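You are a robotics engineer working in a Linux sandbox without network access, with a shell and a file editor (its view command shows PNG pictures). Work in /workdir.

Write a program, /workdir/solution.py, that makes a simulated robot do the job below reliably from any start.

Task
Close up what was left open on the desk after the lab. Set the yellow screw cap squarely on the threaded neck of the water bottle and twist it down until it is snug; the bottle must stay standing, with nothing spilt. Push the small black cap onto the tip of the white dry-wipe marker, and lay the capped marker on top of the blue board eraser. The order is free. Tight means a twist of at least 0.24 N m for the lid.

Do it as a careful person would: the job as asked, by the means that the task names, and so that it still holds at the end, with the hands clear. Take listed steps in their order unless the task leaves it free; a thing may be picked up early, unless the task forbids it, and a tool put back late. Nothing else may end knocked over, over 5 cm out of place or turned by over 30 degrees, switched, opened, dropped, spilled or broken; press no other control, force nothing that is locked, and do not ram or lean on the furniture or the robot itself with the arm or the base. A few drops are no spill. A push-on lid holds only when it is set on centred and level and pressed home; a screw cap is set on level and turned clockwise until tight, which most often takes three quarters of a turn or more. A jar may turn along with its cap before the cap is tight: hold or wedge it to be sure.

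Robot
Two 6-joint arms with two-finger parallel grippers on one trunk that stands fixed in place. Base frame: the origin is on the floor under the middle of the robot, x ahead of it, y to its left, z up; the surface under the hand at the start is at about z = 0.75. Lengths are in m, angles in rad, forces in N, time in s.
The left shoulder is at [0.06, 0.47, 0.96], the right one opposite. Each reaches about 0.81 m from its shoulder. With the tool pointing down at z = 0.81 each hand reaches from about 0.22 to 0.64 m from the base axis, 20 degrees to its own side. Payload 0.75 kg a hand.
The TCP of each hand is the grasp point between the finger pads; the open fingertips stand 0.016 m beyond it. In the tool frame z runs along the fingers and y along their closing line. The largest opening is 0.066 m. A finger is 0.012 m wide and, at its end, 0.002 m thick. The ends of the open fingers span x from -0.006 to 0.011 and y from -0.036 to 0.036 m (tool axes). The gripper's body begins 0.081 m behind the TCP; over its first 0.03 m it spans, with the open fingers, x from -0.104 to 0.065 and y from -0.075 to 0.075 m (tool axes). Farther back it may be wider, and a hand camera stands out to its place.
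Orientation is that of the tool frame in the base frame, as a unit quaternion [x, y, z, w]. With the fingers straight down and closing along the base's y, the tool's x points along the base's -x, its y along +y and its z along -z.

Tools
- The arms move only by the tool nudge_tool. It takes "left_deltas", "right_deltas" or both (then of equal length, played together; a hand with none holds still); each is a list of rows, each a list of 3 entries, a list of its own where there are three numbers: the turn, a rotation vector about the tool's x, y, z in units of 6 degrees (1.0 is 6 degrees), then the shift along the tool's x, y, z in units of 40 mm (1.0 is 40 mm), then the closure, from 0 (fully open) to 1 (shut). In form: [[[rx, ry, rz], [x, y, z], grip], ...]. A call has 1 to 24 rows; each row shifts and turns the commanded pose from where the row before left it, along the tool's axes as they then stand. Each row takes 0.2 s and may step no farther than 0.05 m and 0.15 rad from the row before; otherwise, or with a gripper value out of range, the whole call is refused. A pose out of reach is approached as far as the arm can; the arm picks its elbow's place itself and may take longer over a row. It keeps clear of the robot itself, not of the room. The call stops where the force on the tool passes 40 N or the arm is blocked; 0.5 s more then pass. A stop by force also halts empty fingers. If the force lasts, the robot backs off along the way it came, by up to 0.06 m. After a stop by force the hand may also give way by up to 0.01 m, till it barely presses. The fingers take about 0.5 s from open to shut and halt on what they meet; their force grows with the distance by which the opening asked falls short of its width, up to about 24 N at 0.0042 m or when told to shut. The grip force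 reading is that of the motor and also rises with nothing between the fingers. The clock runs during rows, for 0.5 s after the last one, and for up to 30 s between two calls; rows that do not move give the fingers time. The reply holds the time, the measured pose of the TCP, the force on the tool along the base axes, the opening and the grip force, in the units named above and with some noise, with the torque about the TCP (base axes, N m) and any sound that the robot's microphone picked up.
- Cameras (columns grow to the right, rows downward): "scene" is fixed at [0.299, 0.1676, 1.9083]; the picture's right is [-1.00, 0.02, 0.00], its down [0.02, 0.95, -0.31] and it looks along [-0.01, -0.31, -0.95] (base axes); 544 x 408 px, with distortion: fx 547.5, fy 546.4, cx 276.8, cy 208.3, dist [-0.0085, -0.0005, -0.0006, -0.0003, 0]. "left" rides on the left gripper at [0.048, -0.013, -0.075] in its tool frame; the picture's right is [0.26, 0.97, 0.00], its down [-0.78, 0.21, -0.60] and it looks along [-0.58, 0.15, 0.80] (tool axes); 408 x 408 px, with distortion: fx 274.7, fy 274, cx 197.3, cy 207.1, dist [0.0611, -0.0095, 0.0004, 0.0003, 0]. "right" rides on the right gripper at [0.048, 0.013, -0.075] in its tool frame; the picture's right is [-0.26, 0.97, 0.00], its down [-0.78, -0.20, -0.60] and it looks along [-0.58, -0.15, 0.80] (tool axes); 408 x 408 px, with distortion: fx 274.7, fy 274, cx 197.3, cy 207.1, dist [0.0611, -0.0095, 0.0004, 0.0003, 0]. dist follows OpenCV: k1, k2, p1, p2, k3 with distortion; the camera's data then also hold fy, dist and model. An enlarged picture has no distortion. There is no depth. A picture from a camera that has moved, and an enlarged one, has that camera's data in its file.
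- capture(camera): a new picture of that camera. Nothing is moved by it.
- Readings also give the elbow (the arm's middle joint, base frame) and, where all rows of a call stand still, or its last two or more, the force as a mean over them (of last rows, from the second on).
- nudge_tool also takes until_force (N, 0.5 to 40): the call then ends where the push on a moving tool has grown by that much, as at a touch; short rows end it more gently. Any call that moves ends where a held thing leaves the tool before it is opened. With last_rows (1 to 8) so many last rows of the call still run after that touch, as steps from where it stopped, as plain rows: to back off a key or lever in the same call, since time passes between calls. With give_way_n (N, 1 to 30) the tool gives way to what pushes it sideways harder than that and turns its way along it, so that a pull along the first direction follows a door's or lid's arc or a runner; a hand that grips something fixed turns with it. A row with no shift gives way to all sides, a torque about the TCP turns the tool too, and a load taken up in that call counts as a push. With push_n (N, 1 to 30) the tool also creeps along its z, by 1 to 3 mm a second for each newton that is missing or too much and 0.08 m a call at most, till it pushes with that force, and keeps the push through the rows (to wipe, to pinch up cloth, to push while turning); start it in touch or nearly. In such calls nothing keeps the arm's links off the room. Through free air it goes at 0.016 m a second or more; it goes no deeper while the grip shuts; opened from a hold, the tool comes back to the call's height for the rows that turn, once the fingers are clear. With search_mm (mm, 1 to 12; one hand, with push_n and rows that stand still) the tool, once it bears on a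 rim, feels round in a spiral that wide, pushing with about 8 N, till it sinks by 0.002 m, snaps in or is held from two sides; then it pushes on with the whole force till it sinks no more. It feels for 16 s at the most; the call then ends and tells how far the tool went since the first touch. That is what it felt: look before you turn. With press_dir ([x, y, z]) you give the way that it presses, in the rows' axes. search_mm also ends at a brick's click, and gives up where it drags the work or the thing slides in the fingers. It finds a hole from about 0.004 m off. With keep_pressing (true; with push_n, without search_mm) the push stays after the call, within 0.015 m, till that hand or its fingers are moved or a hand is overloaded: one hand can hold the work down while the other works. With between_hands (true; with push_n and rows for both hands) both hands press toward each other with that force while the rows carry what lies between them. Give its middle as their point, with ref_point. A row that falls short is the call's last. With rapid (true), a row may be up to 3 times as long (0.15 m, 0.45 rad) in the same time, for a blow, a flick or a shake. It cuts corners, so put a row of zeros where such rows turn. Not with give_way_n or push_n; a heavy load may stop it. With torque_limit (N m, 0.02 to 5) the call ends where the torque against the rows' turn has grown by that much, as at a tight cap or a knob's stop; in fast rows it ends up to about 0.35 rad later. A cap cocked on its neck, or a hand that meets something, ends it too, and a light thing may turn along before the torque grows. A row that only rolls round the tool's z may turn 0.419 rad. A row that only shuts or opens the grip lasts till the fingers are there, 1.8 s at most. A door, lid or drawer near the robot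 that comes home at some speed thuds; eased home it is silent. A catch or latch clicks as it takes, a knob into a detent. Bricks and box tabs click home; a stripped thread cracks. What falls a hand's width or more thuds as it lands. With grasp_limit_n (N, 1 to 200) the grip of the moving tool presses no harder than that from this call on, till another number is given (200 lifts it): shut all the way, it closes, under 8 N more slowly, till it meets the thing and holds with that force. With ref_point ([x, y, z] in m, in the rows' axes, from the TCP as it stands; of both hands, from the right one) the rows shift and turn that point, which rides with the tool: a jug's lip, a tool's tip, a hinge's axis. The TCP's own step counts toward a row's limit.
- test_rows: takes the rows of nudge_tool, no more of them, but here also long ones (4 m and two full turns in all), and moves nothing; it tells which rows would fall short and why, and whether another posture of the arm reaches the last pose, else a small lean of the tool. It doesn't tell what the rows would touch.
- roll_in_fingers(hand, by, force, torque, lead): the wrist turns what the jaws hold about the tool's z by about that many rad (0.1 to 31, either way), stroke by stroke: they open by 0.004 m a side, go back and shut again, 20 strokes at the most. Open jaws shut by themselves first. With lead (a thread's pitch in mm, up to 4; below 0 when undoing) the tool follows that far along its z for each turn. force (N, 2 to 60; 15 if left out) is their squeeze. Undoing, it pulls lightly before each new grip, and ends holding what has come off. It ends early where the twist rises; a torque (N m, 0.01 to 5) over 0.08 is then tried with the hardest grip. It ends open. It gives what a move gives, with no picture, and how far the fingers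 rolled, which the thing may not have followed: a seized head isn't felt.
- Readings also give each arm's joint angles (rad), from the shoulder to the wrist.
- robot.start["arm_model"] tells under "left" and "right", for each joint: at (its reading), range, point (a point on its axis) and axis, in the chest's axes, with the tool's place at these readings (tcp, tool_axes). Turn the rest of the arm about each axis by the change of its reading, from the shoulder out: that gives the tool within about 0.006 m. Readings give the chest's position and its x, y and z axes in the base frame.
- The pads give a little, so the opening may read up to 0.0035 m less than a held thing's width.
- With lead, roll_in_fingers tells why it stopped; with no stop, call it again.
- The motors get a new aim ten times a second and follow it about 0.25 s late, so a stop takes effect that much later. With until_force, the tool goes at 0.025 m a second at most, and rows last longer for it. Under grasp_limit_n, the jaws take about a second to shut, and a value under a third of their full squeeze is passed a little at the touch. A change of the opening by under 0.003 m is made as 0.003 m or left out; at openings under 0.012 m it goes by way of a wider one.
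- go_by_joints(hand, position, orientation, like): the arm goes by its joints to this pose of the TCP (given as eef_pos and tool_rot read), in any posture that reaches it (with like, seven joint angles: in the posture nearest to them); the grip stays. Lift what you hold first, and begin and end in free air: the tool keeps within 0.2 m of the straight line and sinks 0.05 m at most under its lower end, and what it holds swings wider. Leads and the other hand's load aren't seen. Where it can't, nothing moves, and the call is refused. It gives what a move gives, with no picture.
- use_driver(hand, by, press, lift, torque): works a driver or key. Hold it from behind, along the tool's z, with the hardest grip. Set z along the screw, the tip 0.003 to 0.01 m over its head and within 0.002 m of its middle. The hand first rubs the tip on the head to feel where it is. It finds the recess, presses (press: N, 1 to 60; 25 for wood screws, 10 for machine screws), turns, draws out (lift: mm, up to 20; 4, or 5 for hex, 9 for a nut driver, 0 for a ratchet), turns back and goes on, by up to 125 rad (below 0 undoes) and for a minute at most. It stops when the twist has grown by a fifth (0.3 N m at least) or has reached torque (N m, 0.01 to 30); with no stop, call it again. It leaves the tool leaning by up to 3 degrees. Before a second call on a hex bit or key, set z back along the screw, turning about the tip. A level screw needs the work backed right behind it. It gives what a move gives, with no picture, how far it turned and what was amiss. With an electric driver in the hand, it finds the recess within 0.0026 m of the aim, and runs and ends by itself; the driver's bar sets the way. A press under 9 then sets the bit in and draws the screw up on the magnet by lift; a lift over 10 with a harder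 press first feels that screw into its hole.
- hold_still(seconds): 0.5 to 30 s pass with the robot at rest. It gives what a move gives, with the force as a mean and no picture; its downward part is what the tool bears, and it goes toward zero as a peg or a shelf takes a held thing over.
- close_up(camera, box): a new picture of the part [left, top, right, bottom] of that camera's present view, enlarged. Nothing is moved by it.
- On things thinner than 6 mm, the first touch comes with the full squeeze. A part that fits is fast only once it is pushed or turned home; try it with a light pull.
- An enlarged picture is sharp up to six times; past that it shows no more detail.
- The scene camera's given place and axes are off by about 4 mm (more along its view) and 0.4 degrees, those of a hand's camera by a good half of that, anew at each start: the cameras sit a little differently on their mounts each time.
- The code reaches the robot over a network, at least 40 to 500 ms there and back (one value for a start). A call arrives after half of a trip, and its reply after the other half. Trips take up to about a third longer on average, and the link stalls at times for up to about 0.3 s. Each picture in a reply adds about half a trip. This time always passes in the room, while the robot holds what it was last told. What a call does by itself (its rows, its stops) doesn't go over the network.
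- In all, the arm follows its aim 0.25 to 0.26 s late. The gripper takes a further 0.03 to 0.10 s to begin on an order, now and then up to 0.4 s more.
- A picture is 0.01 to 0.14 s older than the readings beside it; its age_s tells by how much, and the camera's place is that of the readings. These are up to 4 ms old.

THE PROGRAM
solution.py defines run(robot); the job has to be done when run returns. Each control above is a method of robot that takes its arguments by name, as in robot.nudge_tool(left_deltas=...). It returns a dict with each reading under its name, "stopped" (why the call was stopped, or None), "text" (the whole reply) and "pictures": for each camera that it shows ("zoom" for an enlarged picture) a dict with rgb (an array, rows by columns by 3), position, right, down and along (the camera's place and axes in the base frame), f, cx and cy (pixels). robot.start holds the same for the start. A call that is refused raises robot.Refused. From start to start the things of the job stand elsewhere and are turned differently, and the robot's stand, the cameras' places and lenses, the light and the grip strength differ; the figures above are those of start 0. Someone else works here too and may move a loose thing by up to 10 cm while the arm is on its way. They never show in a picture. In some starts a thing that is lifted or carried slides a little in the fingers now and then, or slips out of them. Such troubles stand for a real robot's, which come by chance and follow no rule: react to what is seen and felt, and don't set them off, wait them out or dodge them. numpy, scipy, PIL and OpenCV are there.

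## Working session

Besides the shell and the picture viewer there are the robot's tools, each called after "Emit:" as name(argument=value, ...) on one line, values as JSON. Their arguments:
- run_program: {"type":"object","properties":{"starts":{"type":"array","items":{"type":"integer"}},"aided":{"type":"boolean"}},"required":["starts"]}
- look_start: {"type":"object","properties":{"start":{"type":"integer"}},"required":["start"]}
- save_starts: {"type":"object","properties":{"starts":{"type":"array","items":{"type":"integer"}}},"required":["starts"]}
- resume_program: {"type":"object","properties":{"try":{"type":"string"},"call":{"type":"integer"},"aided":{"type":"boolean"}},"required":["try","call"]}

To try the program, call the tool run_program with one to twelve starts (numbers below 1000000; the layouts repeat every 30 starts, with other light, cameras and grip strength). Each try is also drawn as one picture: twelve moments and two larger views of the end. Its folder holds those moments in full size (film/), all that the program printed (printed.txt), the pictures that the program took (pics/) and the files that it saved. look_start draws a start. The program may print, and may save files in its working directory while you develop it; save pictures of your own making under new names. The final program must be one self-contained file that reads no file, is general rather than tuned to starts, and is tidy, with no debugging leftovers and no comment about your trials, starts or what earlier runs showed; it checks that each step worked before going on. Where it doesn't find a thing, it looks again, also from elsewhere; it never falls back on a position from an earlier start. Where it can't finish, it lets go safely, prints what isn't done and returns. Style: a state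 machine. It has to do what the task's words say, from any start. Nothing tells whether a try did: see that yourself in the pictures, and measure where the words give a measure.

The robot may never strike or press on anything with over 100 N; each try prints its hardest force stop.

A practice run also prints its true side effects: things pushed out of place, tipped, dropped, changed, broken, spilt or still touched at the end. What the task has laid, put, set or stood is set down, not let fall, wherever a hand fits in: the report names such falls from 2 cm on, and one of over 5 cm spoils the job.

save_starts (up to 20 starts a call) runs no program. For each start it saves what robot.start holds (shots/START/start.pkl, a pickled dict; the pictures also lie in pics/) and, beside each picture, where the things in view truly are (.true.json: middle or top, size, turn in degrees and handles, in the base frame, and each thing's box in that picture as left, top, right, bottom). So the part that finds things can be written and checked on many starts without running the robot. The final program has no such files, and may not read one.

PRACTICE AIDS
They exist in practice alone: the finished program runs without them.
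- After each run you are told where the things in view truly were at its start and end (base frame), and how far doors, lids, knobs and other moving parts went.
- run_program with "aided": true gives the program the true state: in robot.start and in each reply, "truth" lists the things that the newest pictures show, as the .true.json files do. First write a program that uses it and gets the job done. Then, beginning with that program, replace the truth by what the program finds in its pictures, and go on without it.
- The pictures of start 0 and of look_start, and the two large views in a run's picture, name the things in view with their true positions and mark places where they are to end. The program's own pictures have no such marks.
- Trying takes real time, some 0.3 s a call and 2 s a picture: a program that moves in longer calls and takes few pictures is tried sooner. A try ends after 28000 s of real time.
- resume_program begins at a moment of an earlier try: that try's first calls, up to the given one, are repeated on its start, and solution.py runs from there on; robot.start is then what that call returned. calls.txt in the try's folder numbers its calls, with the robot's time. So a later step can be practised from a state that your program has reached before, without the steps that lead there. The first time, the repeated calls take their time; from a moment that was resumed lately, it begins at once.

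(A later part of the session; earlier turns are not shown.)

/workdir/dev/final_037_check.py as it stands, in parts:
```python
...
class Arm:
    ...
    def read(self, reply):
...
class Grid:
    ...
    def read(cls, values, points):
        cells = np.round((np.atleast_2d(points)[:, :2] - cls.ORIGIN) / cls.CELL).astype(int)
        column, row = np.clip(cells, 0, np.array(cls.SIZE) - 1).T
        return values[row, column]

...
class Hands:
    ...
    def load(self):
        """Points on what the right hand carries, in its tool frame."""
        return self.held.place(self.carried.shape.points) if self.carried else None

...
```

```bash
cd /workdir/dev; cat > t_seat.py <<'E'
import sys,glob,re,pickle,numpy as np
kind=sys.argv[1]; rim={'set_cap_on':111,'set_lid_on':213}[kind]
for d in sorted(sum([glob.glob(f'/workdir/runs/{r}*') for r in sys.argv[2:]],[])):
    try: T=open(d+'/out.txt').read(); L=pickle.load(open(d+'/log.pkl','rb'))
    except: continue
    first=int(re.search(r'== \w+ call (\d+)',T)[1])
    for m in re.finditer(r'== (%s) call (\d+)(.*?)\n== (\w+) call (\d+)'%kind,T,re.S):
        hs=list(re.finditer(r'hover (\w+) in (\d+) (\d+) err \[(.*?)\]',m[3]))
        if not hs: continue
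        h=hs[-1]; n=int(h[3])-first; e=[float(x) for x in h[4].split()]
        z0=L[n][2]['right_eef_pos'][2]
        s=[]
        for k in range(n,min(n+(5 if rim==111 else 4),len(L))):
            r=L[k][2]
            if 'right_eef_pos' in r: s.append('%.1f/%d'%(rim-1+e[2]+(r['right_eef_pos'][2]-z0)*1e3,r['right_force'][2]))
        t=re.findall(r'truth marker cap (\[.*?\]) yaw \S+ tilt (\d+) (\[.*?\])',m[3])
        ih=re.findall(r'middle \[(.*?)\] tilt.*\n *truth (?:marker cap|screw cap) \[(.*?)\]',m[3])
        err=(np.array(ih[-1][0].split(),float)-np.array(ih[-1][1].split(','),float)*1e3).round(1) if ih else ''
        print(d[-11:],len(hs),' '.join(s),t[-1][2] if t else '',err,m[4])
E
python t_seat.py set_cap_on 02 03
```

```text
/020_start0 4 114.7/2 101.8/1 100.2/2 100.3/4 100.4/-1 [0.851, 0.885] [-6.2 -0.1  0.2] press_cap
/020_start1 6 115.1/-3 103.5/2 100.3/3 100.3/9 98.6/4 [0.851, 0.885] [0.3 2.  1. ] press_cap
/020_start4 2 113.0/-2 108.3/2 108.5/6 108.5/7 108.6/0 [0.851, 0.885] [-5.5  6.2 -2.5] press_cap
/020_start5 2 116.7/1 104.2/1 100.5/0 100.1/12 95.8/5 [0.851, 0.885] [ -1.8 -16.   -0.6] press_cap
/020_start6 2 112.6/-1 102.4/0 101.2/3 101.0/9 97.4/4 [0.851, 0.885] [13.4  4.3  1.1] press_cap
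/020_start7 2 112.6/0 106.0/5 99.5/6 99.4/3 95.3/3 [0.851, 0.885] [-7.3 12.8 -1.3] press_cap
/026_start0 2 122.5/11 103.0/2 95.8/4 88.8/5 88.2/-1 [0.745, 0.773] [-7.6 -0.3  2.2] press_cap
/026_start1 3 114.2/-2 108.2/4 102.1/3 101.1/4 100.9/3 [0.851, 0.885] [1.  1.8 0.6] press_cap
026_start10 2 113.2/3 104.7/1 101.6/0 101.4/4 101.2/1 [0.851, 0.885] [ 0.6 -6.5 -0.1] press_cap
026_start21 4 116.0/-4 103.2/0 101.2/2 100.7/3 100.4/1 [0.851, 0.885] [-1.5 -5.8  0.2] press_cap
/026_start4 2 115.7/-2 108.3/8 108.2/14 108.4/6 108.4/0 [0.85, 0.885] [-4.3  6.5 -2.6] press_cap
/026_start6 2 113.7/2 104.7/2 100.9/8 100.2/11 100.3/1 [0.851, 0.885] [11.8  5.5  0.2] press_cap
/028_start0 3 115.0/-1 104.2/-2 100.7/1 100.7/2 98.7/1 [0.851, 0.885] [-6.2  0.3  0.3] press_cap
028_start14 2 112.8/-1 106.3/1 100.7/2 99.7/2 99.5/2 [0.851, 0.885] [ 9.2  4.3 -0.7] press_cap
/028_start2 2 114.8/1 105.4/5 100.0/4 99.8/10 98.0/4 [0.851, 0.885] [-5.4  3.7 -1.4] press_cap
028_start21 2 115.7/-1 106.9/3 101.5/4 100.6/4 100.5/1 [0.851, 0.885] [-2.6 -5.2 -0.3] press_cap
/028_start3 2 114.2/2 104.2/0 100.6/3 100.1/8 99.7/3 [0.851, 0.885] [1.6 1.9 0. ] press_cap
/028_start6 2 116.8/0 103.2/2 101.1/4 100.9/11 95.1/5 [0.851, 0.885] [13.   4.   1.1] press_cap
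/029_start0 2 114.6/3 103.8/0 99.1/3 99.0/2 96.1/3 [0.851, 0.885] [-5.6  1.1  0.3] press_cap
029_start14 2 112.8/0 105.3/6 101.4/6 101.3/4 99.5/5 [0.851, 0.885] [8.5 3.8 0.9] press_cap
031_start21 2 113.8/1 102.0/-1 100.1/5 100.0/8 100.0/1 [0.851, 0.885] [-1.3 -5.4 -0.6] press_cap
031_start32 2 114.5/-3 106.8/2 101.4/2 101.3/5 101.0/4 [0.851, 0.885] [ 4.1 -4.9  1.3] press_cap
031_start33 2 115.2/0 108.6/5 108.1/5 101.5/3 100.3/11 [0.851, 0.885] [-0.4  0.5 -0.1] press_cap
031_start35 2 114.0/2 103.0/5 100.5/6 100.4/4 100.6/0 [0.851, 0.885] [ 1.7 -2.2  2. ] press_cap
031_start38 2 116.7/-1 106.4/5 100.7/6 100.5/8 99.9/5 [0.851, 0.885] [ 6.1 -0.6  0.6] press_cap
031_start39 2 112.1/-10 103.1/4 99.7/7 99.6/14 94.3/5 [0.851, 0.885] [-8.5  3.1 -0.2] press_cap
/031_start6 3 116.3/-2 106.0/2 100.6/4 100.4/8 97.2/4 [0.851, 0.885] [13.1  4.5  0.6] press_cap
031_start67 2 115.7/3 108.3/5 108.0/5 108.0/7 106.5/5 [0.851, 0.885] [-13.3  -6.4  -0.1] press_cap
032_start41 2 113.3/0 106.2/1 101.4/7 101.5/4 101.4/4 [0.851, 0.885] [-0.6 -2.6  1.6] press_cap
032_start45 2 115.7/0 105.3/1 99.4/0 99.1/4 98.6/3 [0.851, 0.885] [-1.5  6.1 -0.8] press_cap
032_start47 2 112.0/2 106.2/-3 100.9/0 100.7/2 100.3/5 [0.851, 0.885] [ 3.8 -5.8 -0.6] press_cap
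032_start48 9 113.1/-1 106.2/3 103.7/4 103.3/4 102.5/4 [0.851, 0.885] [-8.6 -3.6 -0.1] press_cap
032_start50 2 113.1/0 105.7/2 100.9/8 100.4/8 100.4/2 [0.851, 0.885] [ 8.2 -7.5  0.7] press_cap
032_start52 3 116.3/-4 106.2/5 101.3/6 101.2/7 101.3/0 [0.851, 0.885] [ 4.1 -1.1  1. ] press_cap
032_start54 2 112.8/-8 105.4/1 100.3/2 100.1/10 100.2/0 [0.851, 0.885] [-6.8  3.2  0.1] press_cap
032_start76 2 112.3/0 105.9/0 101.5/2 101.4/4 101.3/0 [0.851, 0.885] [1.4 2.  2.2] press_cap
032_start79 24 118.6/0 113.4/7 51.8/9 52.8/0 [0.884, 0.918] [-4.3 -0.8  3.3] recover
032_start83 2 114.6/4 104.8/5 101.0/3 100.2/8 98.3/5 [0.851, 0.885] [ 8.7 -3.4  0.8] press_cap
035_start25 2 112.8/1 104.6/2 100.8/7 100.5/12 95.9/4 [0.851, 0.885] [  2.4 -10.8   2.3] press_cap
035_start26 2 113.1/-5 105.7/0 100.6/0 99.3/12 99.7/-1 [0.849, 0.884] [-6.9  2.4  0.2] press_cap
035_start27 3 114.5/-6 106.3/3 100.6/3 100.6/8 98.1/4 [0.851, 0.885] [11.8 -0.   0.4] press_cap
035_start28 5 114.5/-3 103.2/6 100.2/8 100.0/8 100.3/-3 [0.851, 0.885] [ 0.8  7.7 -0.5] press_cap
035_start29 2 112.0/-1 106.9/3 100.8/6 100.6/5 100.0/3 [0.851, 0.885] [6.8 2.7 0.3] press_cap
035_start45 3 114.3/0 102.8/0 98.6/2 98.0/7 94.5/4 [0.851, 0.885] [-0.5  5.8 -1.2] press_cap
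035_start76 2 115.7/-1 106.2/-1 100.1/1 99.8/6 99.7/0 [0.851, 0.885] [ 1.3  3.1 -0.9] press_cap
035_start79 2 112.8/1 104.8/2 98.9/2 98.5/5 98.7/-1 [0.851, 0.885] [-0.9  0.  -2. ] press_cap
/036_start1 2 116.3/0 105.8/5 99.7/2 99.8/4 98.2/6 [0.851, 0.885] [-0.6  1.   0.1] press_cap
036_start10 2 114.1/1 105.7/4 100.9/2 100.6/4 99.4/0 [0.851, 0.885] [ 1.  -5.6  0.9] press_cap
036_start12 2 111.8/0 106.7/1 101.6/0 101.5/2 101.4/1 [0.851, 0.885] [ 1.  -6.3  0.7] press_cap
036_start17 3 114.8/-1 105.1/5 100.1/1 99.7/8 98.2/4 [0.851, 0.885] [ 0.6  5.9 -0.9] press_cap
036_start19 2 116.4/-4 105.5/4 99.4/5 99.1/7 99.3/-2 [0.851, 0.885] [-5.4  2.8 -1.5] press_cap
/036_start4 3 114.4/-3 105.6/2 99.9/5 98.7/5 98.5/0 [0.851, 0.885] [-5.5  7.3 -2.5] press_cap
```

```bash
cd /workdir/dev; for r in 026_start4 036_start4 031_start67 035_start25 032_start76; do echo $r; awk '/== set_cap_on/{f=1} /== press_cap/{f=0} f' ../runs/$r/out.txt | grep -v "look \|bare" | cut -c1-170 | tail -22; done; python t_seat.py set_lid_on 031 032 035 036
```

```text
026_start4
== set_cap_on call 75 t 114.6 real 185
      fit 78 fit_resting [0.04 0.69 0.  ] [ 0.  0. -0.] 1.00 0.91
      fit 82 fit_resting [-0.05  0.01  0.  ] [0. 0. 0.] 1.00 0.57
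      fit 85 fit_resting [0.2  0.15 0.  ] [0. 0. 0.] 1.00 0.57
      settle True in 10 96 err [ 0.48 -0.29  0.09] [-0.42  0.11 -0.54] F [-6.5, -8.0, 2.8] T [-0.18, 0.07, -0.03] w 0.0385
      grip 97 0.0178 30.4
      fit 99 sight_in_hand [-0.35  0.78 -0.74] [1.4  0.28 0.  ] 0.55 0.83
      in hand True moved [-0.43  0.17  0.74] [ 0.08 -1.43  0.  ] middle [ 377.9  -122.79  812.15] tilt 1.4 az -81
      truth marker cap [0.385, -0.128, 0.814] yaw -45.0 tilt 0 [0.796, 0.831] 
      fit 102 fit_resting [0.03 1.18 0.  ] [0. 0. 0.] 1.00 0.78
      fit 104 sight_in_hand [ 0.13  0.09 -0.28] [ 0.02 -0.1  -0.  ] 0.55 0.85
      in hand True moved [-0.13  0.02  0.28] [ 0.04 -0.1   0.  ] middle [ 510.7  -194.54  903.36] tilt 0.3 az 172
      truth marker cap [0.515, -0.201, 0.906] yaw -120.0 tilt 1 [0.889, 0.923] 
      fit 106 fit_resting [0.15 0.1  0.  ] [0. 0. 0.] 0.97 0.83
      hover True in 2 108 err [1.26 0.77 4.29] [ 0.38 -0.45  0.07] F [11.9, 7.6, 3.7] T [-0.33, 0.33, -0.01] w 0.0178
      hover True in 5 113 err [0.23 0.31 5.69] [ 0.23 -0.47 -0.12] F [-4.9, -3.2, -2.3] T [0.03, -0.23, 0.01] w 0.0178
      truth marker cap [0.517, -0.201, 0.868] yaw -119.0 tilt 1 [0.85, 0.885] 
036_start4
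      found screw cap [ 236.68 -307.12  756.5 ] tilt 0.0 az 0
      found marker [ 523.83 -275.22  811.5 ] tilt 0.0 az 0
      found marker cap [ 436.97 -187.82  767.  ] tilt 0.0 az 0
      fit 153 fit_resting [0.89 0.59 0.  ] [0. 0. 0.] 1.00 0.95
      fit 156 fit_resting [0.55 0.95 0.  ] [ 0.  0. -0.] 1.00 0.55
== set_cap_on call 156 t 255.3 real 307
      fit 162 fit_resting [-0.95 -0.32  0.  ] [0. 0. 0.] 1.00 0.67
      fit 166 fit_resting [0.26 0.05 0.  ] [0. 0. 0.] 1.00 0.75
      settle True in 5 172 err [ 0.17  0.3  -0.41] [-0.15  0.2   0.02] F [-11.8, -9.8, 2.7] T [0.33, -0.28, -0.13] w 0.0378
      grip 173 0.0178 29.9
      fit 175 fit_in_hand [ 0.06  1.05 -0.23] [ 1.77 -0.57 -0.01] 0.53 0.98
      in hand True moved [-0.48  0.24  0.23] [ 0.09 -1.86  0.  ] middle [ 436.13 -187.38  810.01] tilt 1.3 az -95
      truth marker cap [0.443, -0.193, 0.811] yaw -76.0 tilt 1 [0.794, 0.828] 
      fit 179 fit_resting [0.54 0.2  0.  ] [0. 0. 0.] 1.00 0.83
      fit 181 fit_in_hand [ 0.17  0.1  -0.22] [ 0.1  -0.24 -0.  ] 0.52 0.99
      in hand True moved [-0.13  0.02  0.22] [ 0.04 -0.25  0.  ] middle [ 524.49 -274.68  901.55] tilt 0.2 az -136
      truth marker cap [0.53, -0.282, 0.904] yaw -120.0 tilt 2 [0.886, 0.921] 
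      fit 183 fit_resting [0.02 0.01 0.  ] [0. 0. 0.] 0.92 0.87
      hover True in 1 184 err [1.23 0.28 7.15] [ 0.3  -0.5   0.04] F [3.2, 1.7, 5.6] T [-0.18, 0.4, 0.03] w 0.0178
      hover True in 11 196 err [-0.02  0.59  3.91] [ 0.24 -0.28 -0.11] F [-10.5, -4.2, -4.5] T [0.08, -0.16, 0.01] w 0.0178
      hover True in 3 201 err [0.49 0.52 4.41] [ 0.24 -0.38 -0.01] F [-4.3, -1.0, -3.2] T [0.07, -0.45, -0.01] w 0.0178
      truth marker cap [0.53, -0.282, 0.868] yaw -119.0 tilt 0 [0.851, 0.885] 
031_start67
== set_cap_on call 105 t 153.9 real 183
      fit 111 fit_resting [-0.45 -0.3   0.  ] [0. 0. 0.] 1.00 0.57
      fit 115 fit_resting [0.11 0.04 0.  ] [0. 0. 0.] 1.00 0.56
      settle True in 6 122 err [-0.36 -0.26 -0.51] [-0.11  0.24 -0.1 ] F [-11.4, -10.8, 1.7] T [0.35, -0.27, -0.03] w 0.0378
      grip 123 0.0178 26.0
      fit 125 fit_in_hand [-0.15  0.28 -0.7 ] [0.89 0.18 0.  ] 0.55 0.93
      in hand True moved [-0.05  0.09  0.7 ] [ 0.06 -0.91  0.  ] middle [ 369.87 -136.47  812.6 ] tilt 0.6 az -97
      truth marker cap [0.384, -0.129, 0.814] yaw -45.0 tilt 1 [0.797, 0.831] 
      fit 129 fit_resting [-0.52 -0.58  0.  ] [0. 0. 0.] 1.00 0.86
      fit 131 fit_in_hand [ 0.11 -0.04 -0.15] [-0.01 -0.19  0.  ] 0.55 0.79
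      in hand True moved [-0.04 -0.05  0.15] [ 0.06 -0.18  0.  ] middle [ 570.71 -334.42  899.93] tilt 0.4 az 142
      truth marker cap [0.584, -0.328, 0.9] yaw -135.0 tilt 1 [0.883, 0.917] 
      fit 133 fit_resting [0.19 0.07 0.  ] [0. 0. 0.] 0.91 0.91
      hover True in 3 136 err [ 0.61 -0.21  5.43] [ 0.11 -0.36 -0.14] F [-2.5, -0.3, -8.6] T [0.03, -0.39, 0.02] w 0.0178
      hover True in 6 143 err [0.81 0.62 5.71] [ 0.27 -0.67 -0.11] F [15.4, 4.7, 3.6] T [-0.14, 0.15, 0.04] w 0.0178
      truth marker cap [0.584, -0.328, 0.868] yaw -132.0 tilt 0 [0.851, 0.885] 
035_start25
== set_cap_on call 112 t 160.7 real 202
      fit 118 fit_resting [-0.13 -0.    0.  ] [0. 0. 0.] 1.00 0.57
      fit 122 fit_resting [0.02 0.07 0.  ] [ 0.  0. -0.] 1.00 0.63
      settle True in 7 130 err [-0.03 -0.15 -0.58] [-0.22  0.23  0.05] F [-13.9, -12.5, 2.9] T [0.21, -0.3, 0.03] w 0.0375
      grip 131 0.0178 33.4
      fit 133 fit_in_hand [-0.06 -0.04 -0.57] [-0.23 -0.07  0.  ] 0.59 0.77
      in hand True moved [ 0.05 -0.07  0.57] [-0.01 -0.24  0.  ] middle [ 385.6  -135.79  814.95] tilt 0.2 az 62
      truth marker cap [0.384, -0.128, 0.816] yaw -46.0 tilt 0 [0.799, 0.833] 
      fit 137 fit_resting [-0.23  0.52  0.  ] [ 0.  0. -0.] 1.00 0.82
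      fit 139 fit_in_hand [ 0.02 -0.01 -0.08] [ 0.06 -0.11  0.  ] 0.60 0.92
      in hand True moved [ 0.02 -0.02  0.08] [-0.   -0.13 -0.  ] middle [ 508.43 -190.84  906.31] tilt 0.4 az -139
      truth marker cap [0.506, -0.18, 0.904] yaw 59.0 tilt 0 [0.887, 0.921] 
      fit 141 fit_resting [ 0.17 -0.    0.  ] [0. 0. 0.] 1.00 0.81
      hover True in 2 143 err [-0.39  0.    1.98] [ 0.01 -0.22  0.04] F [15.0, 8.7, 2.7] T [-0.14, 0.32, 0.04] w 0.0178
      hover True in 3 147 err [0.36 0.67 2.85] [ 0.11 -0.19  0.03] F [8.8, 6.5, 1.2] T [-0.21, 0.15, -0.01] w 0.0178
      truth marker cap [0.504, -0.181, 0.868] yaw 59.0 tilt 0 [0.851, 0.885] 
032_start76
== set_cap_on call 154 t 271.3 real 316
      fit 159 fit_resting [-0.24  0.38  0.  ] [ 0.  0. -0.] 1.00 0.58
      fit 163 fit_resting [0.14 0.17 0.  ] [0. 0. 0.] 1.00 0.58
      settle True in 8 172 err [-0.24  0.45  0.21] [-0.27  0.27  0.05] F [-11.9, -14.2, 2.6] T [0.36, -0.25, -0.01] w 0.0376
      grip 173 0.0178 32.4
      fit 175 fit_in_hand [-0.15  0.44 -0.42] [ 0.85  0.13 -0.  ] 0.54 0.78
      in hand True moved [-0.21  0.06  0.42] [ 0.1  -0.85  0.  ] middle [ 383.08 -125.52  814.09] tilt 1.0 az -74
      truth marker cap [0.383, -0.128, 0.815] yaw -45.0 tilt 0 [0.798, 0.832] 
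      fit 179 fit_resting [-0.61 -0.41  0.  ] [ 0.  0. -0.] 1.00 0.88
      fit 181 fit_in_hand [-0.36 -0.09 -1.07] [ 0.62 -1.19 -0.01] 0.56 0.76
      in hand True moved [0.73 0.11 1.09] [ 0.05 -1.34  0.  ] middle [ 476.38 -157.99  901.18] tilt 1.5 az -148
      truth marker cap [0.475, -0.16, 0.899] yaw -123.0 tilt 0 [0.882, 0.916] 
      fit 183 fit_resting [0.4  0.14 0.  ] [ 0.  0. -0.] 0.92 0.85
      hover True in 1 184 err [ 0.06 -0.41  4.21] [ 0.2  -0.47 -0.  ] F [-21.8, -15.9, -4.6] T [0.19, -0.34, 0.02] w 0.0178
      hover True in 4 189 err [0.23 0.45 2.3 ] [ 0.34 -0.33 -0.09] F [7.2, 6.6, -0.6] T [0.12, -0.28, -0.04] w 0.0178
      truth marker cap [0.474, -0.16, 0.868] yaw -121.0 tilt 0 [0.851, 0.885] 
031_start21 1 213.7/1 207.6/1 207.5/8 207.4/12  [-2.4 -6.5  1.1] screw_lid
031_start32 1 215.5/3 209.3/4 209.2/2 208.9/3  [ 4.9 -6.4  3.6] screw_lid
031_start33 2 215.1/0 207.1/-4 207.1/11 207.0/14  [-2.1 -1.1  0.8] screw_lid
031_start35 1 214.9/0 209.4/4 209.3/4 209.2/6  [ 0.6 -2.8  2.6] screw_lid
031_start38 1 214.6/0 208.0/2 207.9/15 207.8/10  [ 6.4 -1.8  1.1] screw_lid
031_start39 2 215.7/-2 208.2/4 205.8/3 205.6/19  [-10.1   3.1   1.9] screw_lid
/031_start6 2 214.7/0 208.6/3 208.5/5 208.4/11  [12.1  2.9  1.6] screw_lid
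031_start67 1 215.2/1 205.5/-1 205.3/16 205.2/20  [-12.9  -8.6  -1.4] screw_lid
032_start41 6 214.6/3 209.2/6 209.1/10 209.2/3  [ 1.9 -2.5  2.5] screw_lid
032_start47 1 214.2/-8 207.3/-6 207.0/7 207.1/17  [ 3.5 -7.6  0.7] screw_lid
032_start48 2 215.9/3 208.5/0 208.2/8 207.9/14  [-7.7 -2.6  1.3] screw_lid
032_start50 2 214.8/-4 208.9/2 207.3/9 207.1/13  [ 7.1 -8.9  1.2] screw_lid
032_start52 5 215.0/1 208.9/3 208.8/10 208.8/-1  [ 3.  -3.2  2.1] screw_lid
032_start54 2 214.7/-5 207.5/4 207.5/11 207.0/16  [-7.2  1.7  1.8] screw_lid
032_start83 1 216.1/-2 207.6/1 207.7/14 207.5/20  [ 7.8 -4.9  0.9] screw_lid
035_start25 1 213.7/0 210.5/3 210.5/4 210.4/2  [ 3.5 -9.4  2.8] screw_lid
035_start26 2 219.8/3 210.0/11 209.8/10 209.6/18  [-8.6  1.6  3.6] screw_lid
035_start27 1 214.4/6 208.0/8 208.0/14 207.6/15  [11.5 -0.2  1.4] screw_lid
035_start28 1 215.0/-4 207.7/-1 207.6/10 207.4/14  [-0.7  6.3  0.9] screw_lid
035_start29 1 214.8/-5 207.4/5 207.1/10 207.1/16  [5.8 1.6 1.6] screw_lid
035_start45 1 213.9/4 206.3/4 204.2/14 204.1/19  [-1.5  2.7 -1.9] screw_lid
035_start76 1 213.7/-2 207.0/0 206.9/13 206.5/20  [1.9 1.  0.6] screw_lid
035_start79 1 215.7/0 207.7/0 207.5/12 207.2/13  [-3.1 -3.   0.9] screw_lid
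/036_start1 2 213.7/1 207.4/5 207.3/16 207.2/19  [0.6 0.6 0.9] screw_lid
036_start10 2 218.8/-7 208.1/-5 208.0/9 207.8/6  [-0.7 -7.1  1.9] screw_lid
036_start12 2 213.6/-1 208.3/9 208.2/8 207.9/15  [-1.1 -6.7  1.3] screw_lid
036_start17 1 216.0/-1 208.3/1 206.9/6 206.7/10  [-1.2  4.4  1.2] screw_lid
036_start19 1 217.4/3 207.1/2 205.5/9 205.2/15  [-6.6  1.  -1. ] screw_lid
/036_start4 1 215.7/-8 210.3/6 210.2/13 210.0/18  [-5.7  3.7 -3.5] screw_lid
```

```bash
cd /workdir; sed -n 150,385p src/b_vision.py
```

```text
            return 0
        pairs = np.array(pairs, float)
        pixels, points = pairs[:, :2].copy(), view.on_level(pairs[:, 2:])
        found, _, _, agreeing = cv2.solvePnPRansac(
            points, pixels, view.K, None, iterationsCount=1500, reprojectionError=2.0,
            confidence=0.9999, flags=cv2.SOLVEPNP_AP3P)
        if not found or len(agreeing) < 10:
            return 0
        pixels, points, start = pixels[agreeing.ravel()], points[agreeing.ravel()], view.pose

        def misfit(x):
            view.pose = start.moved(x[:3], x[3:])
            return np.r_[(view.project(points) - pixels).ravel(), x[:3] / 0.01, x[3:] / 0.05]

        misfit(least_squares(misfit, np.zeros(6)).x)
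        return len(agreeing)

    def align(self, view, seen, wood):
        """Polishes the view's pose pixel by pixel; gives the share that matches and the pose's covariance."""
        local = view.rays(view.pixels()) @ view.pose.R
        seen_slope = np.gradient(seen)
        for _ in range(8):
            expected, known = self.expected(view)
            use = shrink(known & wood, 3)
            if use.sum() < 5000:
                break
            likeness = blur(expected * seen, 8, use) / np.sqrt(
                blur(expected ** 2, 8, use) * blur(seen ** 2, 8, use) + 1e-6)
            x, y = local[use, 0], local[use, 1]
            nearness = local[use] @ view.pose.R[2] / (DESK_Z - view.pose.p[2])
            zero = np.zeros_like(x)
            across = np.stack([nearness, zero, -x * nearness, -x * y, 1 + x * x, -y], -1)
            along = np.stack([zero, nearness, -y * nearness, -1 - y * y, x * y, x], -1)
            first, second = (view.K[0, 0] * (gx[use, None] * across + gy[use, None] * along)
                             for gy, gx in (np.gradient(expected), seen_slope))
            weight = np.clip(likeness[use, None], 0, 1) ** 3
            normal = (first * weight).T @ second
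            normal = (normal + normal.T) / 2
            if np.linalg.eigvalsh(normal)[0] <= 0:
                break
            step = np.linalg.solve(normal, ((first + second) / 2 * weight).T @ (seen - expected)[use])
            view.pose = view.pose.moved(view.pose.R @ step[:3], view.pose.R @ step[3:])
            if step @ normal @ step < 2:
                good, axes = likeness[use] > 0.6, np.kron(np.eye(2), view.pose.R)
                return good.mean() * (good.sum() > 4000), 10 * axes @ np.linalg.inv(normal) @ axes.T
        return 0.0, None

    def locate(self, view):
        """Corrects the view's pose in place; gives its covariance, or None and leaves the pose."""
        wood = shrink(is_wood(view.rgb) & ~view.hidden, 7)
        seen, guess = grain(lightness(view.rgb), wood), view.pose
        matches = [(0.45, None, guess)]
        for reaches in ((6,), (45, 6)):
            view.pose = guess
            if all(self.match_patches(view, seen, wood, reach) for reach in reaches):
                matches.append((*self.align(view, seen, wood), view.pose))
            if matches[-1][0] > 0.7:
                break
        _, covariance, view.pose = max(matches, key=lambda match: match[0])
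        return covariance


# ----------------------------------------------------------- fitting outlines

def yellowness(rgb):
    r, g, b = channels(rgb)
    return (np.minimum(r, 1.25 * g) - b - 1.5 * np.maximum(r - 1.25 * g, 0)) / (r + b + 30)


def redness(rgb):
    r, _, b = channels(rgb)
    return (r - b) / (r + b + 30)


def whiteness(rgb):
    return 0.5 * np.log(np.maximum(channels(rgb)[2], 0) + 10) - 2 * np.abs(redness(rgb))


def blackness(rgb):
    return -0.5 * np.log(np.maximum(channels(rgb)[0], 0) + 15)


def yellow_edge(inner, outer):
    return yellowness(inner) - yellowness(outer)


def black_edge(inner, outer):
    return blackness(inner) - blackness(outer)


def grey_edge(inner, outer):
    return redness(outer) - redness(inner)


def white_edge(inner, outer):
    """White plastic in the shade may be duller than what lies behind it; so any change of colour counts a little."""
    r, g, b = channels(np.log(np.maximum(inner, 0) + 10) - np.log(np.maximum(outer, 0) + 10))
    change = np.sqrt((0.6 * g) ** 2 + (0.7 * (r - b)) ** 2 + (1.5 * (r + b - 2 * g)) ** 2)
    pale = np.clip((whiteness(inner) - 1.5) / 0.3, 0, 1)
    return np.maximum(whiteness(inner) - whiteness(outer), pale * np.minimum(1.5 * change, 0.12 + 0.4 * change))


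def ring(radius, z, n=48):
    a = np.linspace(0, 2 * np.pi, n, endpoint=False)
    return np.stack([radius * np.cos(a), radius * np.sin(a), np.full(n, z)], -1)


def turned(*profile):
    """Points on a round body about z, from (radius, z) pairs in millimetres."""
    return np.vstack([ring(r * MM, z * MM) for r, z in profile])


class Outline:
    """The outline of a convex body, where the edge's `score` is `least` or more; `keep` picks a part of it."""

    def __init__(self, body, score, least, keep=None):
        self.body, self.score, self.least, self.keep = body, score, least, keep

    def edges(self, view, pose):
        """Points of the body that lie on the edge in this view, with the edge's normals."""
        pixels = view.project(pose.place(self.body))
        order = cv2.convexHull(pixels.astype(np.float32), returnPoints=False).ravel()
        order = np.r_[order, order[0]]
        sides = np.diff(pixels[order], axis=0)
        lengths = np.linalg.norm(sides, axis=1) + 1e-9
        ends = np.cumsum(lengths)
        at = np.linspace(0, ends[-1], int(np.clip(ends[-1] / 2.5, 24, 220)), endpoint=False)
        side = np.searchsorted(ends, at, side="right")
        share = (1 - (ends[side] - at) / lengths[side])[:, None]
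        points = self.body[order[side]] * (1 - share) + self.body[order[side + 1]] * share
        normals = np.stack([sides[side, 1], -sides[side, 0]], -1) / lengths[side, None]
        outward = np.sum(normals * (pixels[order[side]] - pixels.mean(0)), 1) > 0
        kept = slice(None) if self.keep is None else self.keep(points, pose.local(view.pose.p))
        return points[kept], np.where(outward[:, None], normals, -normals)[kept]


class Border:
    """A line around a round body, with the outer side of its edge along z (`way` 1) or against it (-1)."""

    def __init__(self, radius, z, way, score, least):
        self.body, self.way, self.score, self.least = turned((radius, z)), way, score, least

    def edges(self, view, pose):
        eye = pose.local(view.pose.p) - self.body
        outward = self.body * [1, 1, 0] / self.body[0, 0]
        points = self.body[np.sum(eye * outward, 1) > 0.45 * np.linalg.norm(eye[:, :2], axis=1)]
        pixels, around, along = (view.project(pose.place(points + step))
                                 for step in (0, 0.01 * np.cross(UP, points), self.way * 0.1 * MM * UP))
        normals = (around - pixels)[:, ::-1] * [1, -1]
        normals *= np.sign(np.sum(normals * (along - pixels), 1, keepdims=True))
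        return points, normals / (np.linalg.norm(normals, axis=1, keepdims=True) + 1e-9)


def find_edges(view, pixels, normals, score, reach, least):
    """How far along each normal the edge lies; NaN where none shows."""
    steps = np.arange(-2 * reach - 7, 2 * reach + 8) / 2
    at = (pixels[:, None] + normals[:, None] * steps[:, None]).astype(np.float32)
    colours = cv2.remap(view.rgb.astype(np.float32), at[..., 0], at[..., 1], cv2.INTER_LINEAR)
    blocked = cv2.remap(view.hidden.astype(np.uint8), at[..., 0], at[..., 1], cv2.INTER_NEAREST,
                        borderValue=1)
    fall = score((colours[:, 2:-12] + colours[:, 4:-10]) / 2, (colours[:, 10:-4] + colours[:, 12:-2]) / 2)
    fall[grow_along(blocked, 9)[:, 7:-7]] = 0
    best = np.argmax(fall * np.exp(-0.5 * (steps[7:-7] / (1.2 * reach + 1)) ** 2), axis=1)
    rows = np.arange(len(best))
    window = colours[rows[:, None], best[:, None] + np.arange(1, 14)]
    inner, outer = window[:, :2].mean(1), window[:, -2:].mean(1)
    contrast = inner - outer
    share = np.einsum("nkc,nc->nk", window - outer[:, None], contrast) / (
        np.sum(contrast ** 2, 1, keepdims=True) + 1)
    offset = steps[best + 7] + (np.clip(share, 0, 1).sum(1) - 6.5) / 2
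    return np.where(fall[rows, best] > least, offset, np.nan)


def grow_along(mask, n):
    return cv2.dilate(mask.astype(np.uint8), np.ones((1, n), np.uint8)) > 0


class Fit:
    """A fitted pose, the share of the outline in sight, and the share of that which agreed."""

    def __init__(self, pose, in_sight=0.0, agreed=0.0):
        self.pose, self.in_sight, self.agreed = pose, in_sight, agreed

    def holds(self, in_sight=0.5, agreed=0.6):
        return self.in_sight >= in_sight and self.agreed >= agreed


def fit_outline(views, parts, pose_of, spread, search):
    """Fits the pose `pose_of(x)` so that the parts' edges lie on edges in the views.

    `spread` tells how far each x may be from zero and `search` how far, in metres, an edge may
    be from its place. Blur and light make outlines swell or shrink a little; that is fitted too.
    Neighbouring edge points err alike, so the spread is given more weight against them.
    """
    spread = np.r_[spread, 0.3 * MM]
    x = np.zeros(len(spread))
    for search_share in (1.0, 0.5, 0.25, 0.0, 0.0):
        pose, found, total, in_sight = pose_of(x[:-1]), [], 0, 0
        for view in views:
            if view.pose.local(pose.p)[2] < 0.02:
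                continue
            size = view.pixel_size(pose.p)
            reach = int(np.clip(search * search_share / size, 2, 40))
            for part in parts:
                points, normals = part.edges(view, pose)
                total += len(points)
                shown = view.shows(pose.place(points)) if len(points) else np.zeros(0, bool)
                if not shown.any():
                    continue
                points, normals = points[shown], normals[shown]
                pixels = view.project(pose.place(points))
                swelling = isinstance(part, Outline) / view.pixel_size(pose.place(points))
                pixels = pixels + normals * x[-1] * swelling[:, None]
                offset = find_edges(view, pixels, normals, part.score, reach, part.least)
                ok = ~np.isnan(offset)
                in_sight += len(points)
                found.append((view, points[ok], normals[ok], pixels[ok] + normals[ok] * offset[ok, None],
                              swelling[ok], max(0.5, 0.25 * MM / size)))
        if sum(len(entry[1]) for entry in found) < 8:
            return Fit(pose)

        def distances(y):
            placed = pose_of(y[:-1])
            return np.concatenate([(np.sum((v.project(placed.place(p)) - e) * n, 1) + y[-1] * s) / noise
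                                   for v, p, n, e, s, noise in found])

        softness = 1 + 6 * search_share

        def misfit(y):
            d = distances(y)
            return np.r_[np.sign(d) * softness * np.sqrt(np.log1p((d / softness) ** 2)), 6 * y / spread]

        x = least_squares(misfit, x, x_scale=spread, max_nfev=25).x
    return Fit(pose_of(x[:-1]), in_sight / total, np.sum(np.abs(distances(x)) < 2.2) / in_sight)
```

```bash
cd /workdir; cat src/e_plan.py; cat dev/t_plan.py; cat runs/037_start309/printed.txt
```

```text
# ------------------------------------------------------------------ planning

PADS = np.array([3.5, 0.0, 11.0]) * MM
BACK_OFF = 0.04
PLATFORM_TOP = 0.834


def hold(angle, spot, depth):
    """A thing's pose in the tool frame: its axis at `angle` from the fingers', the pads `spot` along it."""
    axes = rot_y(angle)
    return Pose([PADS[0], 0, depth] - spot * axes[:, 2], axes)


def top_hold(tips):
    """A hold from straight above, with the fingertips so high over the thing's foot."""
    return hold(np.pi, tips, FINGERTIP)


def side_holds(shape, degrees, spots):
    """Holds across a round thing that keep the fingertips off the desk while it lies."""
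    reach = min(shape.radius, 9.5 * MM) - 2 * MM
    return [hold(a, spot, FINGERTIP - (reach - 5 * MM * abs(np.cos(a))) / abs(np.sin(a)))
            for a in np.array(degrees) * DEG for spot in spots]


def width_in(shape, held):
    """How wide the thing is between the pads."""
    return 2 * np.interp(held.local(PADS)[2], shape.heights, shape.radii)


def opening_for(shape, held):
    return min(width_in(shape, held) + 0.016, FULL_OPENING)


def is_bottle(shape):
    return shape in (BOTTLE, CLOSED_BOTTLE)


def lift_for(shape):
    return 0.009 if is_bottle(shape) else 0.045


def tool_for(pose, held, closing):
    """The tool pose that has a round thing at `pose`, with the fingers closing about along `closing`."""
    return Pose(pose.p, frame(pose.axis, closing)) @ Pose(held.p, frame(held.axis, [0, 1, 0])).inverse()


def tools_for(pose, held):
    if abs(pose.axis[2]) > 0.9:
        lines = [heading(a) for a in np.arange(0, 2 * np.pi, np.pi / 12)]
    else:
        lines = [pose.R[:, 0], -pose.R[:, 0]]
    return [tool for tool in (tool_for(pose, held, line) for line in lines) if tool.axis[2] < -0.1]


def backed(tool, distance=BACK_OFF):
    return tool.moved(-distance * tool.axis)


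def raised(tool, distance):
    return tool.moved(distance * UP)


Grasp = namedtuple("Grasp", "held tool ease")
Transfer = namedtuple("Transfer", "thing grasp goal tool support")


class Room:
    """What stands where, and which poses and ways of the arms keep clear of it."""

    def __init__(self, things):
        self.things = things
        self.bare, self.platform_edge = None, 0.19
        self.other_arm = None
        self.patience, self.last_detour = 0, []
        self.random = np.random.default_rng(0)

    @contextmanager
    def supposing(self, thing, pose):
        actual, thing.pose = thing.pose, pose
        try:
            yield
        finally:
            thing.pose = actual

    def without(self, thing, question):
        """The answer to a question if the thing were not there."""
        with self.supposing(thing, None):
            return question()

    def mind(self, arm, tool):
        """Takes the arm that does not move, at this tool pose, as an obstacle."""
        points = arm.bulk(joints_for(arm.shoulder, tool), tool, FULL_OPENING)[0]
        skin = points[-10:, None] + 0.04 * np.vstack([np.eye(3), -np.eye(3)])
        self.other_arm = cKDTree(np.vstack([points, skin.reshape(-1, 3)]))

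    def placed(self):
        return [thing for thing in self.things if thing.pose is not None]

    def support_of(self, thing):
        """What a thing lies on, if that is not the desk."""
        is_raised = thing.lies and thing.middle[2] > DESK_Z + ERASER.length
        return next((other for other in self.placed() if is_raised and other.shape is ERASER), None)

    def unblocked(self, view, thing):
        """The view, with the other things marked that stand in front of this one."""
        def distance(other):
            return np.linalg.norm(other.middle - view.pose.p)

        return without(view, [other for other in self.placed()
                              if other is not self.support_of(thing) and distance(other) < distance(thing)])

    def find_platform(self, views):
        """Measures where the edge of the robot's own platform lies on the desk map."""
        rim = Outline(box(30, 130, 0, 0), grey_edge, 0.06,
                      lambda points, eye: (points[:, 0] > 0.0299) & (np.abs(points[:, 1]) < 0.129))
        fit = fit_outline(views, [rim], lambda x: Pose([0.147 + x[0], -0.34, PLATFORM_TOP]), [0.05], 0.02)
        if fit.holds(0.1, 0.6):
            self.platform_edge = fit.pose.p[0] + 0.034

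    def map_bare_desk(self, views):
        """Notes for each place how far the bare desk top reaches around it; the job's things don't count."""
        bare = Grid.votes(views, lambda rgb, wood: is_wood(rgb), DESK_Z) > 0.4
        for thing in self.placed():
            bare |= (thing.gap(Grid.points(DESK_Z + 5 * MM)) < 0.012).reshape(bare.shape)
        bare = shrink(grow(bare, 7), 7)
        self.bare = cv2.distanceTransform(bare.astype(np.uint8), cv2.DIST_L2, 5) * Grid.CELL

    def spots(self, thing, needed, ample, near):
        """Places on the desk with `needed` room around them; roomy ones (up to `ample`) and near ones first."""
        points = Grid.points(DESK_Z + 5 * MM).reshape(*Grid.SIZE[::-1], 3)[::8, ::8].reshape(-1, 3)
        with self.supposing(thing, None):
            room = np.minimum(Grid.read(self.bare, points), self.gap(points, arms=False))
        merit = np.minimum(room, ample) - 0.1 * np.linalg.norm(near[:2] - points[:, :2], axis=1)
        return [points[k] for k in np.argsort(-merit) if room[k] >= needed]

    def gap(self, points, support=None, arms=True):
        """The distance of points from the things, the robot's platform, and the rim of the working space."""
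        x, y, z = points.T
        gaps = [corner_gap(x - self.platform_edge, z - PLATFORM_TOP), corner_gap(y + 0.495, z - 0.94),
                np.minimum(0.67 - x - y, 1.14 - x + y) / np.sqrt(2)]
        gaps += [thing.gap(points) for thing in self.placed() if thing is not support]
        if arms and self.other_arm is not None:
            gaps.append(self.other_arm.query(points, distance_upper_bound=0.09)[0] - 0.012)
        return np.min(gaps, 0)

    @staticmethod
    def posture(arm, tool):
        """Joint angles for a tool pose if the arm takes it with ease, else None."""
        q = joints_for(arm.shoulder, tool)
        if q is None or np.any(q < JOINT_LOW + 0.14) or np.any(q > JOINT_HIGH - 0.14):
            return None
        return q if q[2] > 0.86 and q[4] > 0.26 and abs(q[3]) < 2.45 else None

    def clearance(self, arm, tool, opening, load=None, support=None, q=None):
        """How much more room than needed the arm and its load (points in the tool frame) have."""
        q = self.posture(arm, tool) if q is None else q
        if q is None:
            return -1.0
        points, beside, above = arm.bulk(q, tool, opening)
        low = points[:, 2] - DESK_Z if support is None else np.minimum(points[:, 2] - DESK_Z, support.gap(points))
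        spare, headroom = np.min(self.gap(points, support) - beside), np.min(low - above)
        if load is not None:
            carried = tool.place(load)
            spare = min(spare, np.min(self.gap(carried, support)) - 5 * MM)
            headroom = min(headroom, carried[:, 2].min() - DESK_Z + 3 * MM)
            if Grid.read(self.bare, carried.mean(0))[0] <= 0:
                headroom = min(headroom, -2 * MM)
        return spare if headroom >= 0 else min(spare, headroom)

    def ease(self, arm, thing, held, tool, support=None, taking=False):
        """How well the hand can leave the thing, or take it, at this tool pose; None if it cannot."""
        q, opening = self.posture(arm, tool), opening_for(thing.shape, held)
        if q is None:
            return None
        with self.supposing(thing, tool @ held):
            if any(self.clearance(arm, backed(tool, d), opening, None, support) < 0 for d in (0, 0.02, BACK_OFF)):
                return None
        load = None if taking else held.place(thing.shape.points)
        with self.supposing(thing, None):
            spare = min(self.clearance(arm, raised(tool, d), opening, load, support)
                        for d in (0, lift_for(thing.shape)))
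        if spare < 0:
            return None
        return min(spare, 0.02) / 0.02 + min(q[4], 0.7) + min(q[2], 1.1) - 0.1 * abs(q[3]) - 0.03 * abs(q[5])

    def grasps(self, arm, thing, holds, allowed=None):
        """The ways to take a thing while the hand's camera looks down on it, the easiest first."""
        found = []
        for rank, held in enumerate(holds):
            for tool in tools_for(thing.pose, held):
                if (tool @ arm.camera).axis[2] < -0.3 and (allowed is None or allowed(tool)):
                    ease = self.ease(arm, thing, held, tool, self.support_of(thing), taking=True)
                    if ease is not None:
                        found.append(Grasp(held, tool, ease - 0.03 * rank))
        return sorted(found, key=lambda grasp: -grasp.ease)

    def transfer(self, arm, thing, grasps, goals, support=None, then=None):
        """A way to move the thing to the first of the goals from which `then` is possible; or None."""
        lift = lift_for(thing.shape)
        for goal in goals if grasps else []:
            self.patience -= 1
            if self.patience < 0:
                break
            options = []
            for grasp, tool in self.pairings(thing, grasps, goal):
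                ease = self.ease(arm, thing, grasp.held, tool, support)
                if ease is not None:
                    options.append((grasp.ease + ease - 0.1 * effort(arm, grasp.tool, tool), grasp, tool))
            with self.supposing(thing, goal):
                if not options or (then is not None and not then()):
                    continue
            for _, grasp, tool in sorted(options, key=lambda option: -option[0])[:3]:
                with self.supposing(thing, None):
                    if self.route(arm, raised(grasp.tool, lift), raised(tool, lift), width_in(thing.shape, grasp.held),
                                  grasp.held.place(thing.shape.points), 120, is_bottle(thing.shape)):
                        return Transfer(thing, grasp, goal, tool, support)
        return None

    @staticmethod
    def pairings(thing, grasps, goal):
        """Grasps, each with a tool pose that has the thing at the goal. The bottle is never turned."""
        if is_bottle(thing.shape):
            return [(grasp, grasp.tool.moved(goal.p - thing.pose.p)) for grasp in grasps[:6]]
        return [(grasp, tool) for grasp in grasps[:14] for tool in tools_for(goal, grasp.held)]

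    def is_clear(self, arm, legs, start, goal, opening, load, margin):
        """Whether a way is clear; the margin is reached only at some distance from its ends."""
        poses = [pose for leg in legs for pose in leg]
        slack = min(0.0, self.clearance(arm, start, opening, load, q=joints_for(arm.shoulder, start)))
        for index in self.random.permutation(len(poses)):
            pose = poses[index]
            q = joints_for(arm.shoulder, pose)
            if q is None or q[2] < 0.78 or q[4] < 0.2 or np.any(q < JOINT_LOW + 0.1) or np.any(q > JOINT_HIGH - 0.1):
                return False
            gone, left = (np.linalg.norm(pose.gap_to(end) * [1, 1, 1, 0.1, 0.1, 0.1]) for end in (start, goal))
            if self.clearance(arm, pose, opening, load, q=q) < min(margin, 0.2 * left, 0.2 * gone + slack) - 1e-4:
                return False
        return True

    def detours(self, arm, start, goal, tries, level):
        """Lists of waypoints, from plain and low ones to wide and, unless `level`, high ones.

        Level ways are narrow and hard to find, so the last one found is tried again, there and back.
        """
        direct = leg_between(arm, start, goal)
        top = max(start.p[2], goal.p[2])
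        yield []
        for attempt in range(tries if direct else 0):
            wide, high = 0.02 + 0.002 * (attempt % 55), 0 if level else 0.003 * max(0, min(attempt - 40, 100))
            if level and self.last_detour and attempt % 200 < 2:
                points = [raised(pose, top - pose.p[2]) for pose in self.last_detour[::-1 if attempt % 2 else 1]]
            elif attempt % 4 == 0 and top + high > min(start.p[2], goal.p[2]) + 0.02:
                points = [raised(end, top + high - end.p[2]) for end in (start, goal)]
                points = [pose.moved(flat(arm.shoulder - pose.p) * self.random.uniform(0, wide)) for pose in points]
            else:
                picks = sorted(self.random.integers(len(direct), size=1 + attempt % 2))
                points = [direct[k].moved(flat(self.random.normal(0, wide, 3)) + UP * self.random.uniform(
                    0, top + high - direct[k].p[2] + 1e-6), UP * self.random.normal(0, 6 * wide)) for k in picks]
            yield points

    def route(self, arm, start, goal, opening, load=None, tries=800, level=False):
        """A clear way between two tool poses as a list of legs, or None."""
        for attempt, points in enumerate(self.detours(arm, start, goal, tries, level)):
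            stops = [start, *points, goal]
            legs = [leg_between(arm, first, second) for first, second in zip(stops, stops[1:])]
            if all(legs) and self.is_clear(arm, legs, start, goal, opening, load, 8 * MM if attempt < 200 else 2 * MM):
                self.last_detour = points if level else self.last_detour
                return legs
        return None


def effort(arm, first, second):
    return np.abs(joints_for(arm.shoulder, first) - joints_for(arm.shoulder, second)).sum()


def leg_between(arm, first, second):
    """Tool poses on a straight line, turned as they are when the joints go evenly."""
    q0, q1 = joints_for(arm.shoulder, first), joints_for(arm.shoulder, second)
    if q0 is None or q1 is None:
        return []
    count = int(max(np.linalg.norm(second.p - first.p) / 0.025, np.linalg.norm(q1 - q0) / 0.13)) + 1
    return [Pose(first.p + t * (second.p - first.p), chain(arm.shoulder, q0 + t * (q1 - q0))[0].R)
            for t in np.arange(1, count + 1) / count]


import sys,glob,re,time,io
from h import *
from multiprocessing import Pool
class Fake:
    class Refused(Exception): pass
def get(run,call):
    d,name,start=load(f'/workdir/runs/{run}/snap_{call}.pkl',Fake())
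    job=Job.__new__(Job); vars(job).update(d); job.room.last_detour=[]; return job
def simulate(job,limit=24):
    seq=[]
    for i in range(limit):
        if not job.left_to_do(): return True,seq
        try: st=job.decide().__name__
        except Setback as e:
            seq.append('DEAD')
            if job.dead_ends>MOST_DEAD_ENDS: return False,seq
            job.dead_ends=max(job.dead_ends,MOST_DEAD_ENDS); continue
        p=job.plan
        if isinstance(p,Transfer):
            if p.thing is job.bottle: job.home=job.home or p.thing.pose
            seq.append(st+':'+p.thing.name.replace('screw cap','lid').replace('marker cap','cap')); p.thing.pose=p.goal
        else:
            seq.append(st)
            if st in('set_cap_on','press_cap'): job.cap.pose=None; job.marker.shape=CAPPED_MARKER; job.capped=True
            if st=='steady_bottle': job.home=job.home or job.bottle.pose; job.lid.pose=None; job.bottle.shape=CLOSED_BOTTLE; job.tight=True
    return False,seq
def snaps(run,state):
    return [int(m) for m in re.findall(r'== %s call (\d+)'%state,open(f'/workdir/runs/{run}/out.txt').read())]
def case(a):
    run,state,seed=a; rng=np.random.default_rng(seed)
    job=get(run,snaps(run,state)[0]); job.left.q=job.left.model.joints(LEFT_ASIDE)
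    t=job.lid if state=='steady_bottle' else job.cap if state=='set_cap_on' else job.marker
    base=(job.bottle if t is job.lid else job.marker if t is job.cap else job.eraser).pose.p; o=t.pose.p
    for k in range(1000):
        spot=o+rng.uniform(0.1,1)*(base-o)+rng.normal(0,0.04,3); kind=rng.integers(3) if t is not job.marker else 2
        pose=[standing(spot,rng.uniform(0,7)),reversed_pose(t.shape,standing(spot)),lying(t.shape,spot,rng.uniform(0,7))][kind]
        t.pose=None
        if job.room.gap(pose.place(t.shape.points),arms=False).min()>0.001 and Grid.read(job.room.bare,pose.p)[0]>0.01: break
    t.pose=pose; t0=time.time()
    with job.room.supposing(t,None): near=sorted((round(o.gap(pose.place(t.shape.points)).min()*1e3),o.name) for o in job.room.placed())[:2]
    ok,seq=simulate(job)
    return f'{"ok  " if ok else "FAIL"} {run} {seed} {t.name} {["up","down","lying"][kind]} {t.middle[:2].round(3) if t.pose is not None and not ok else ""} {near} {time.time()-t0:.0f}s '+' '.join(seq)
if __name__=='__main__':
    if sys.argv[1]=='one':
        t0=time.time(); print(simulate(get(sys.argv[2],int(sys.argv[3]))),time.time()-t0)
    else:
        runs=[d.split('/')[-1] for d in sorted(glob.glob('/workdir/runs/03[12]*')) if d.split('start')[1] not in('79','45')]
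        n=int(sys.argv[2])
        with Pool(int(sys.argv[3])) as p:
            for r in p.imap(case,[(runs[k%len(runs)],sys.argv[1],k) for k in range(n)]): print(r,flush=True)
lay_down: the eraser has been moved
decide: there is no room to go on
decide: there is no room to go on
decide: there is no room to go on
Not done: the marker does not lie on the eraser
Not done: the bottle's cap is not tight
```

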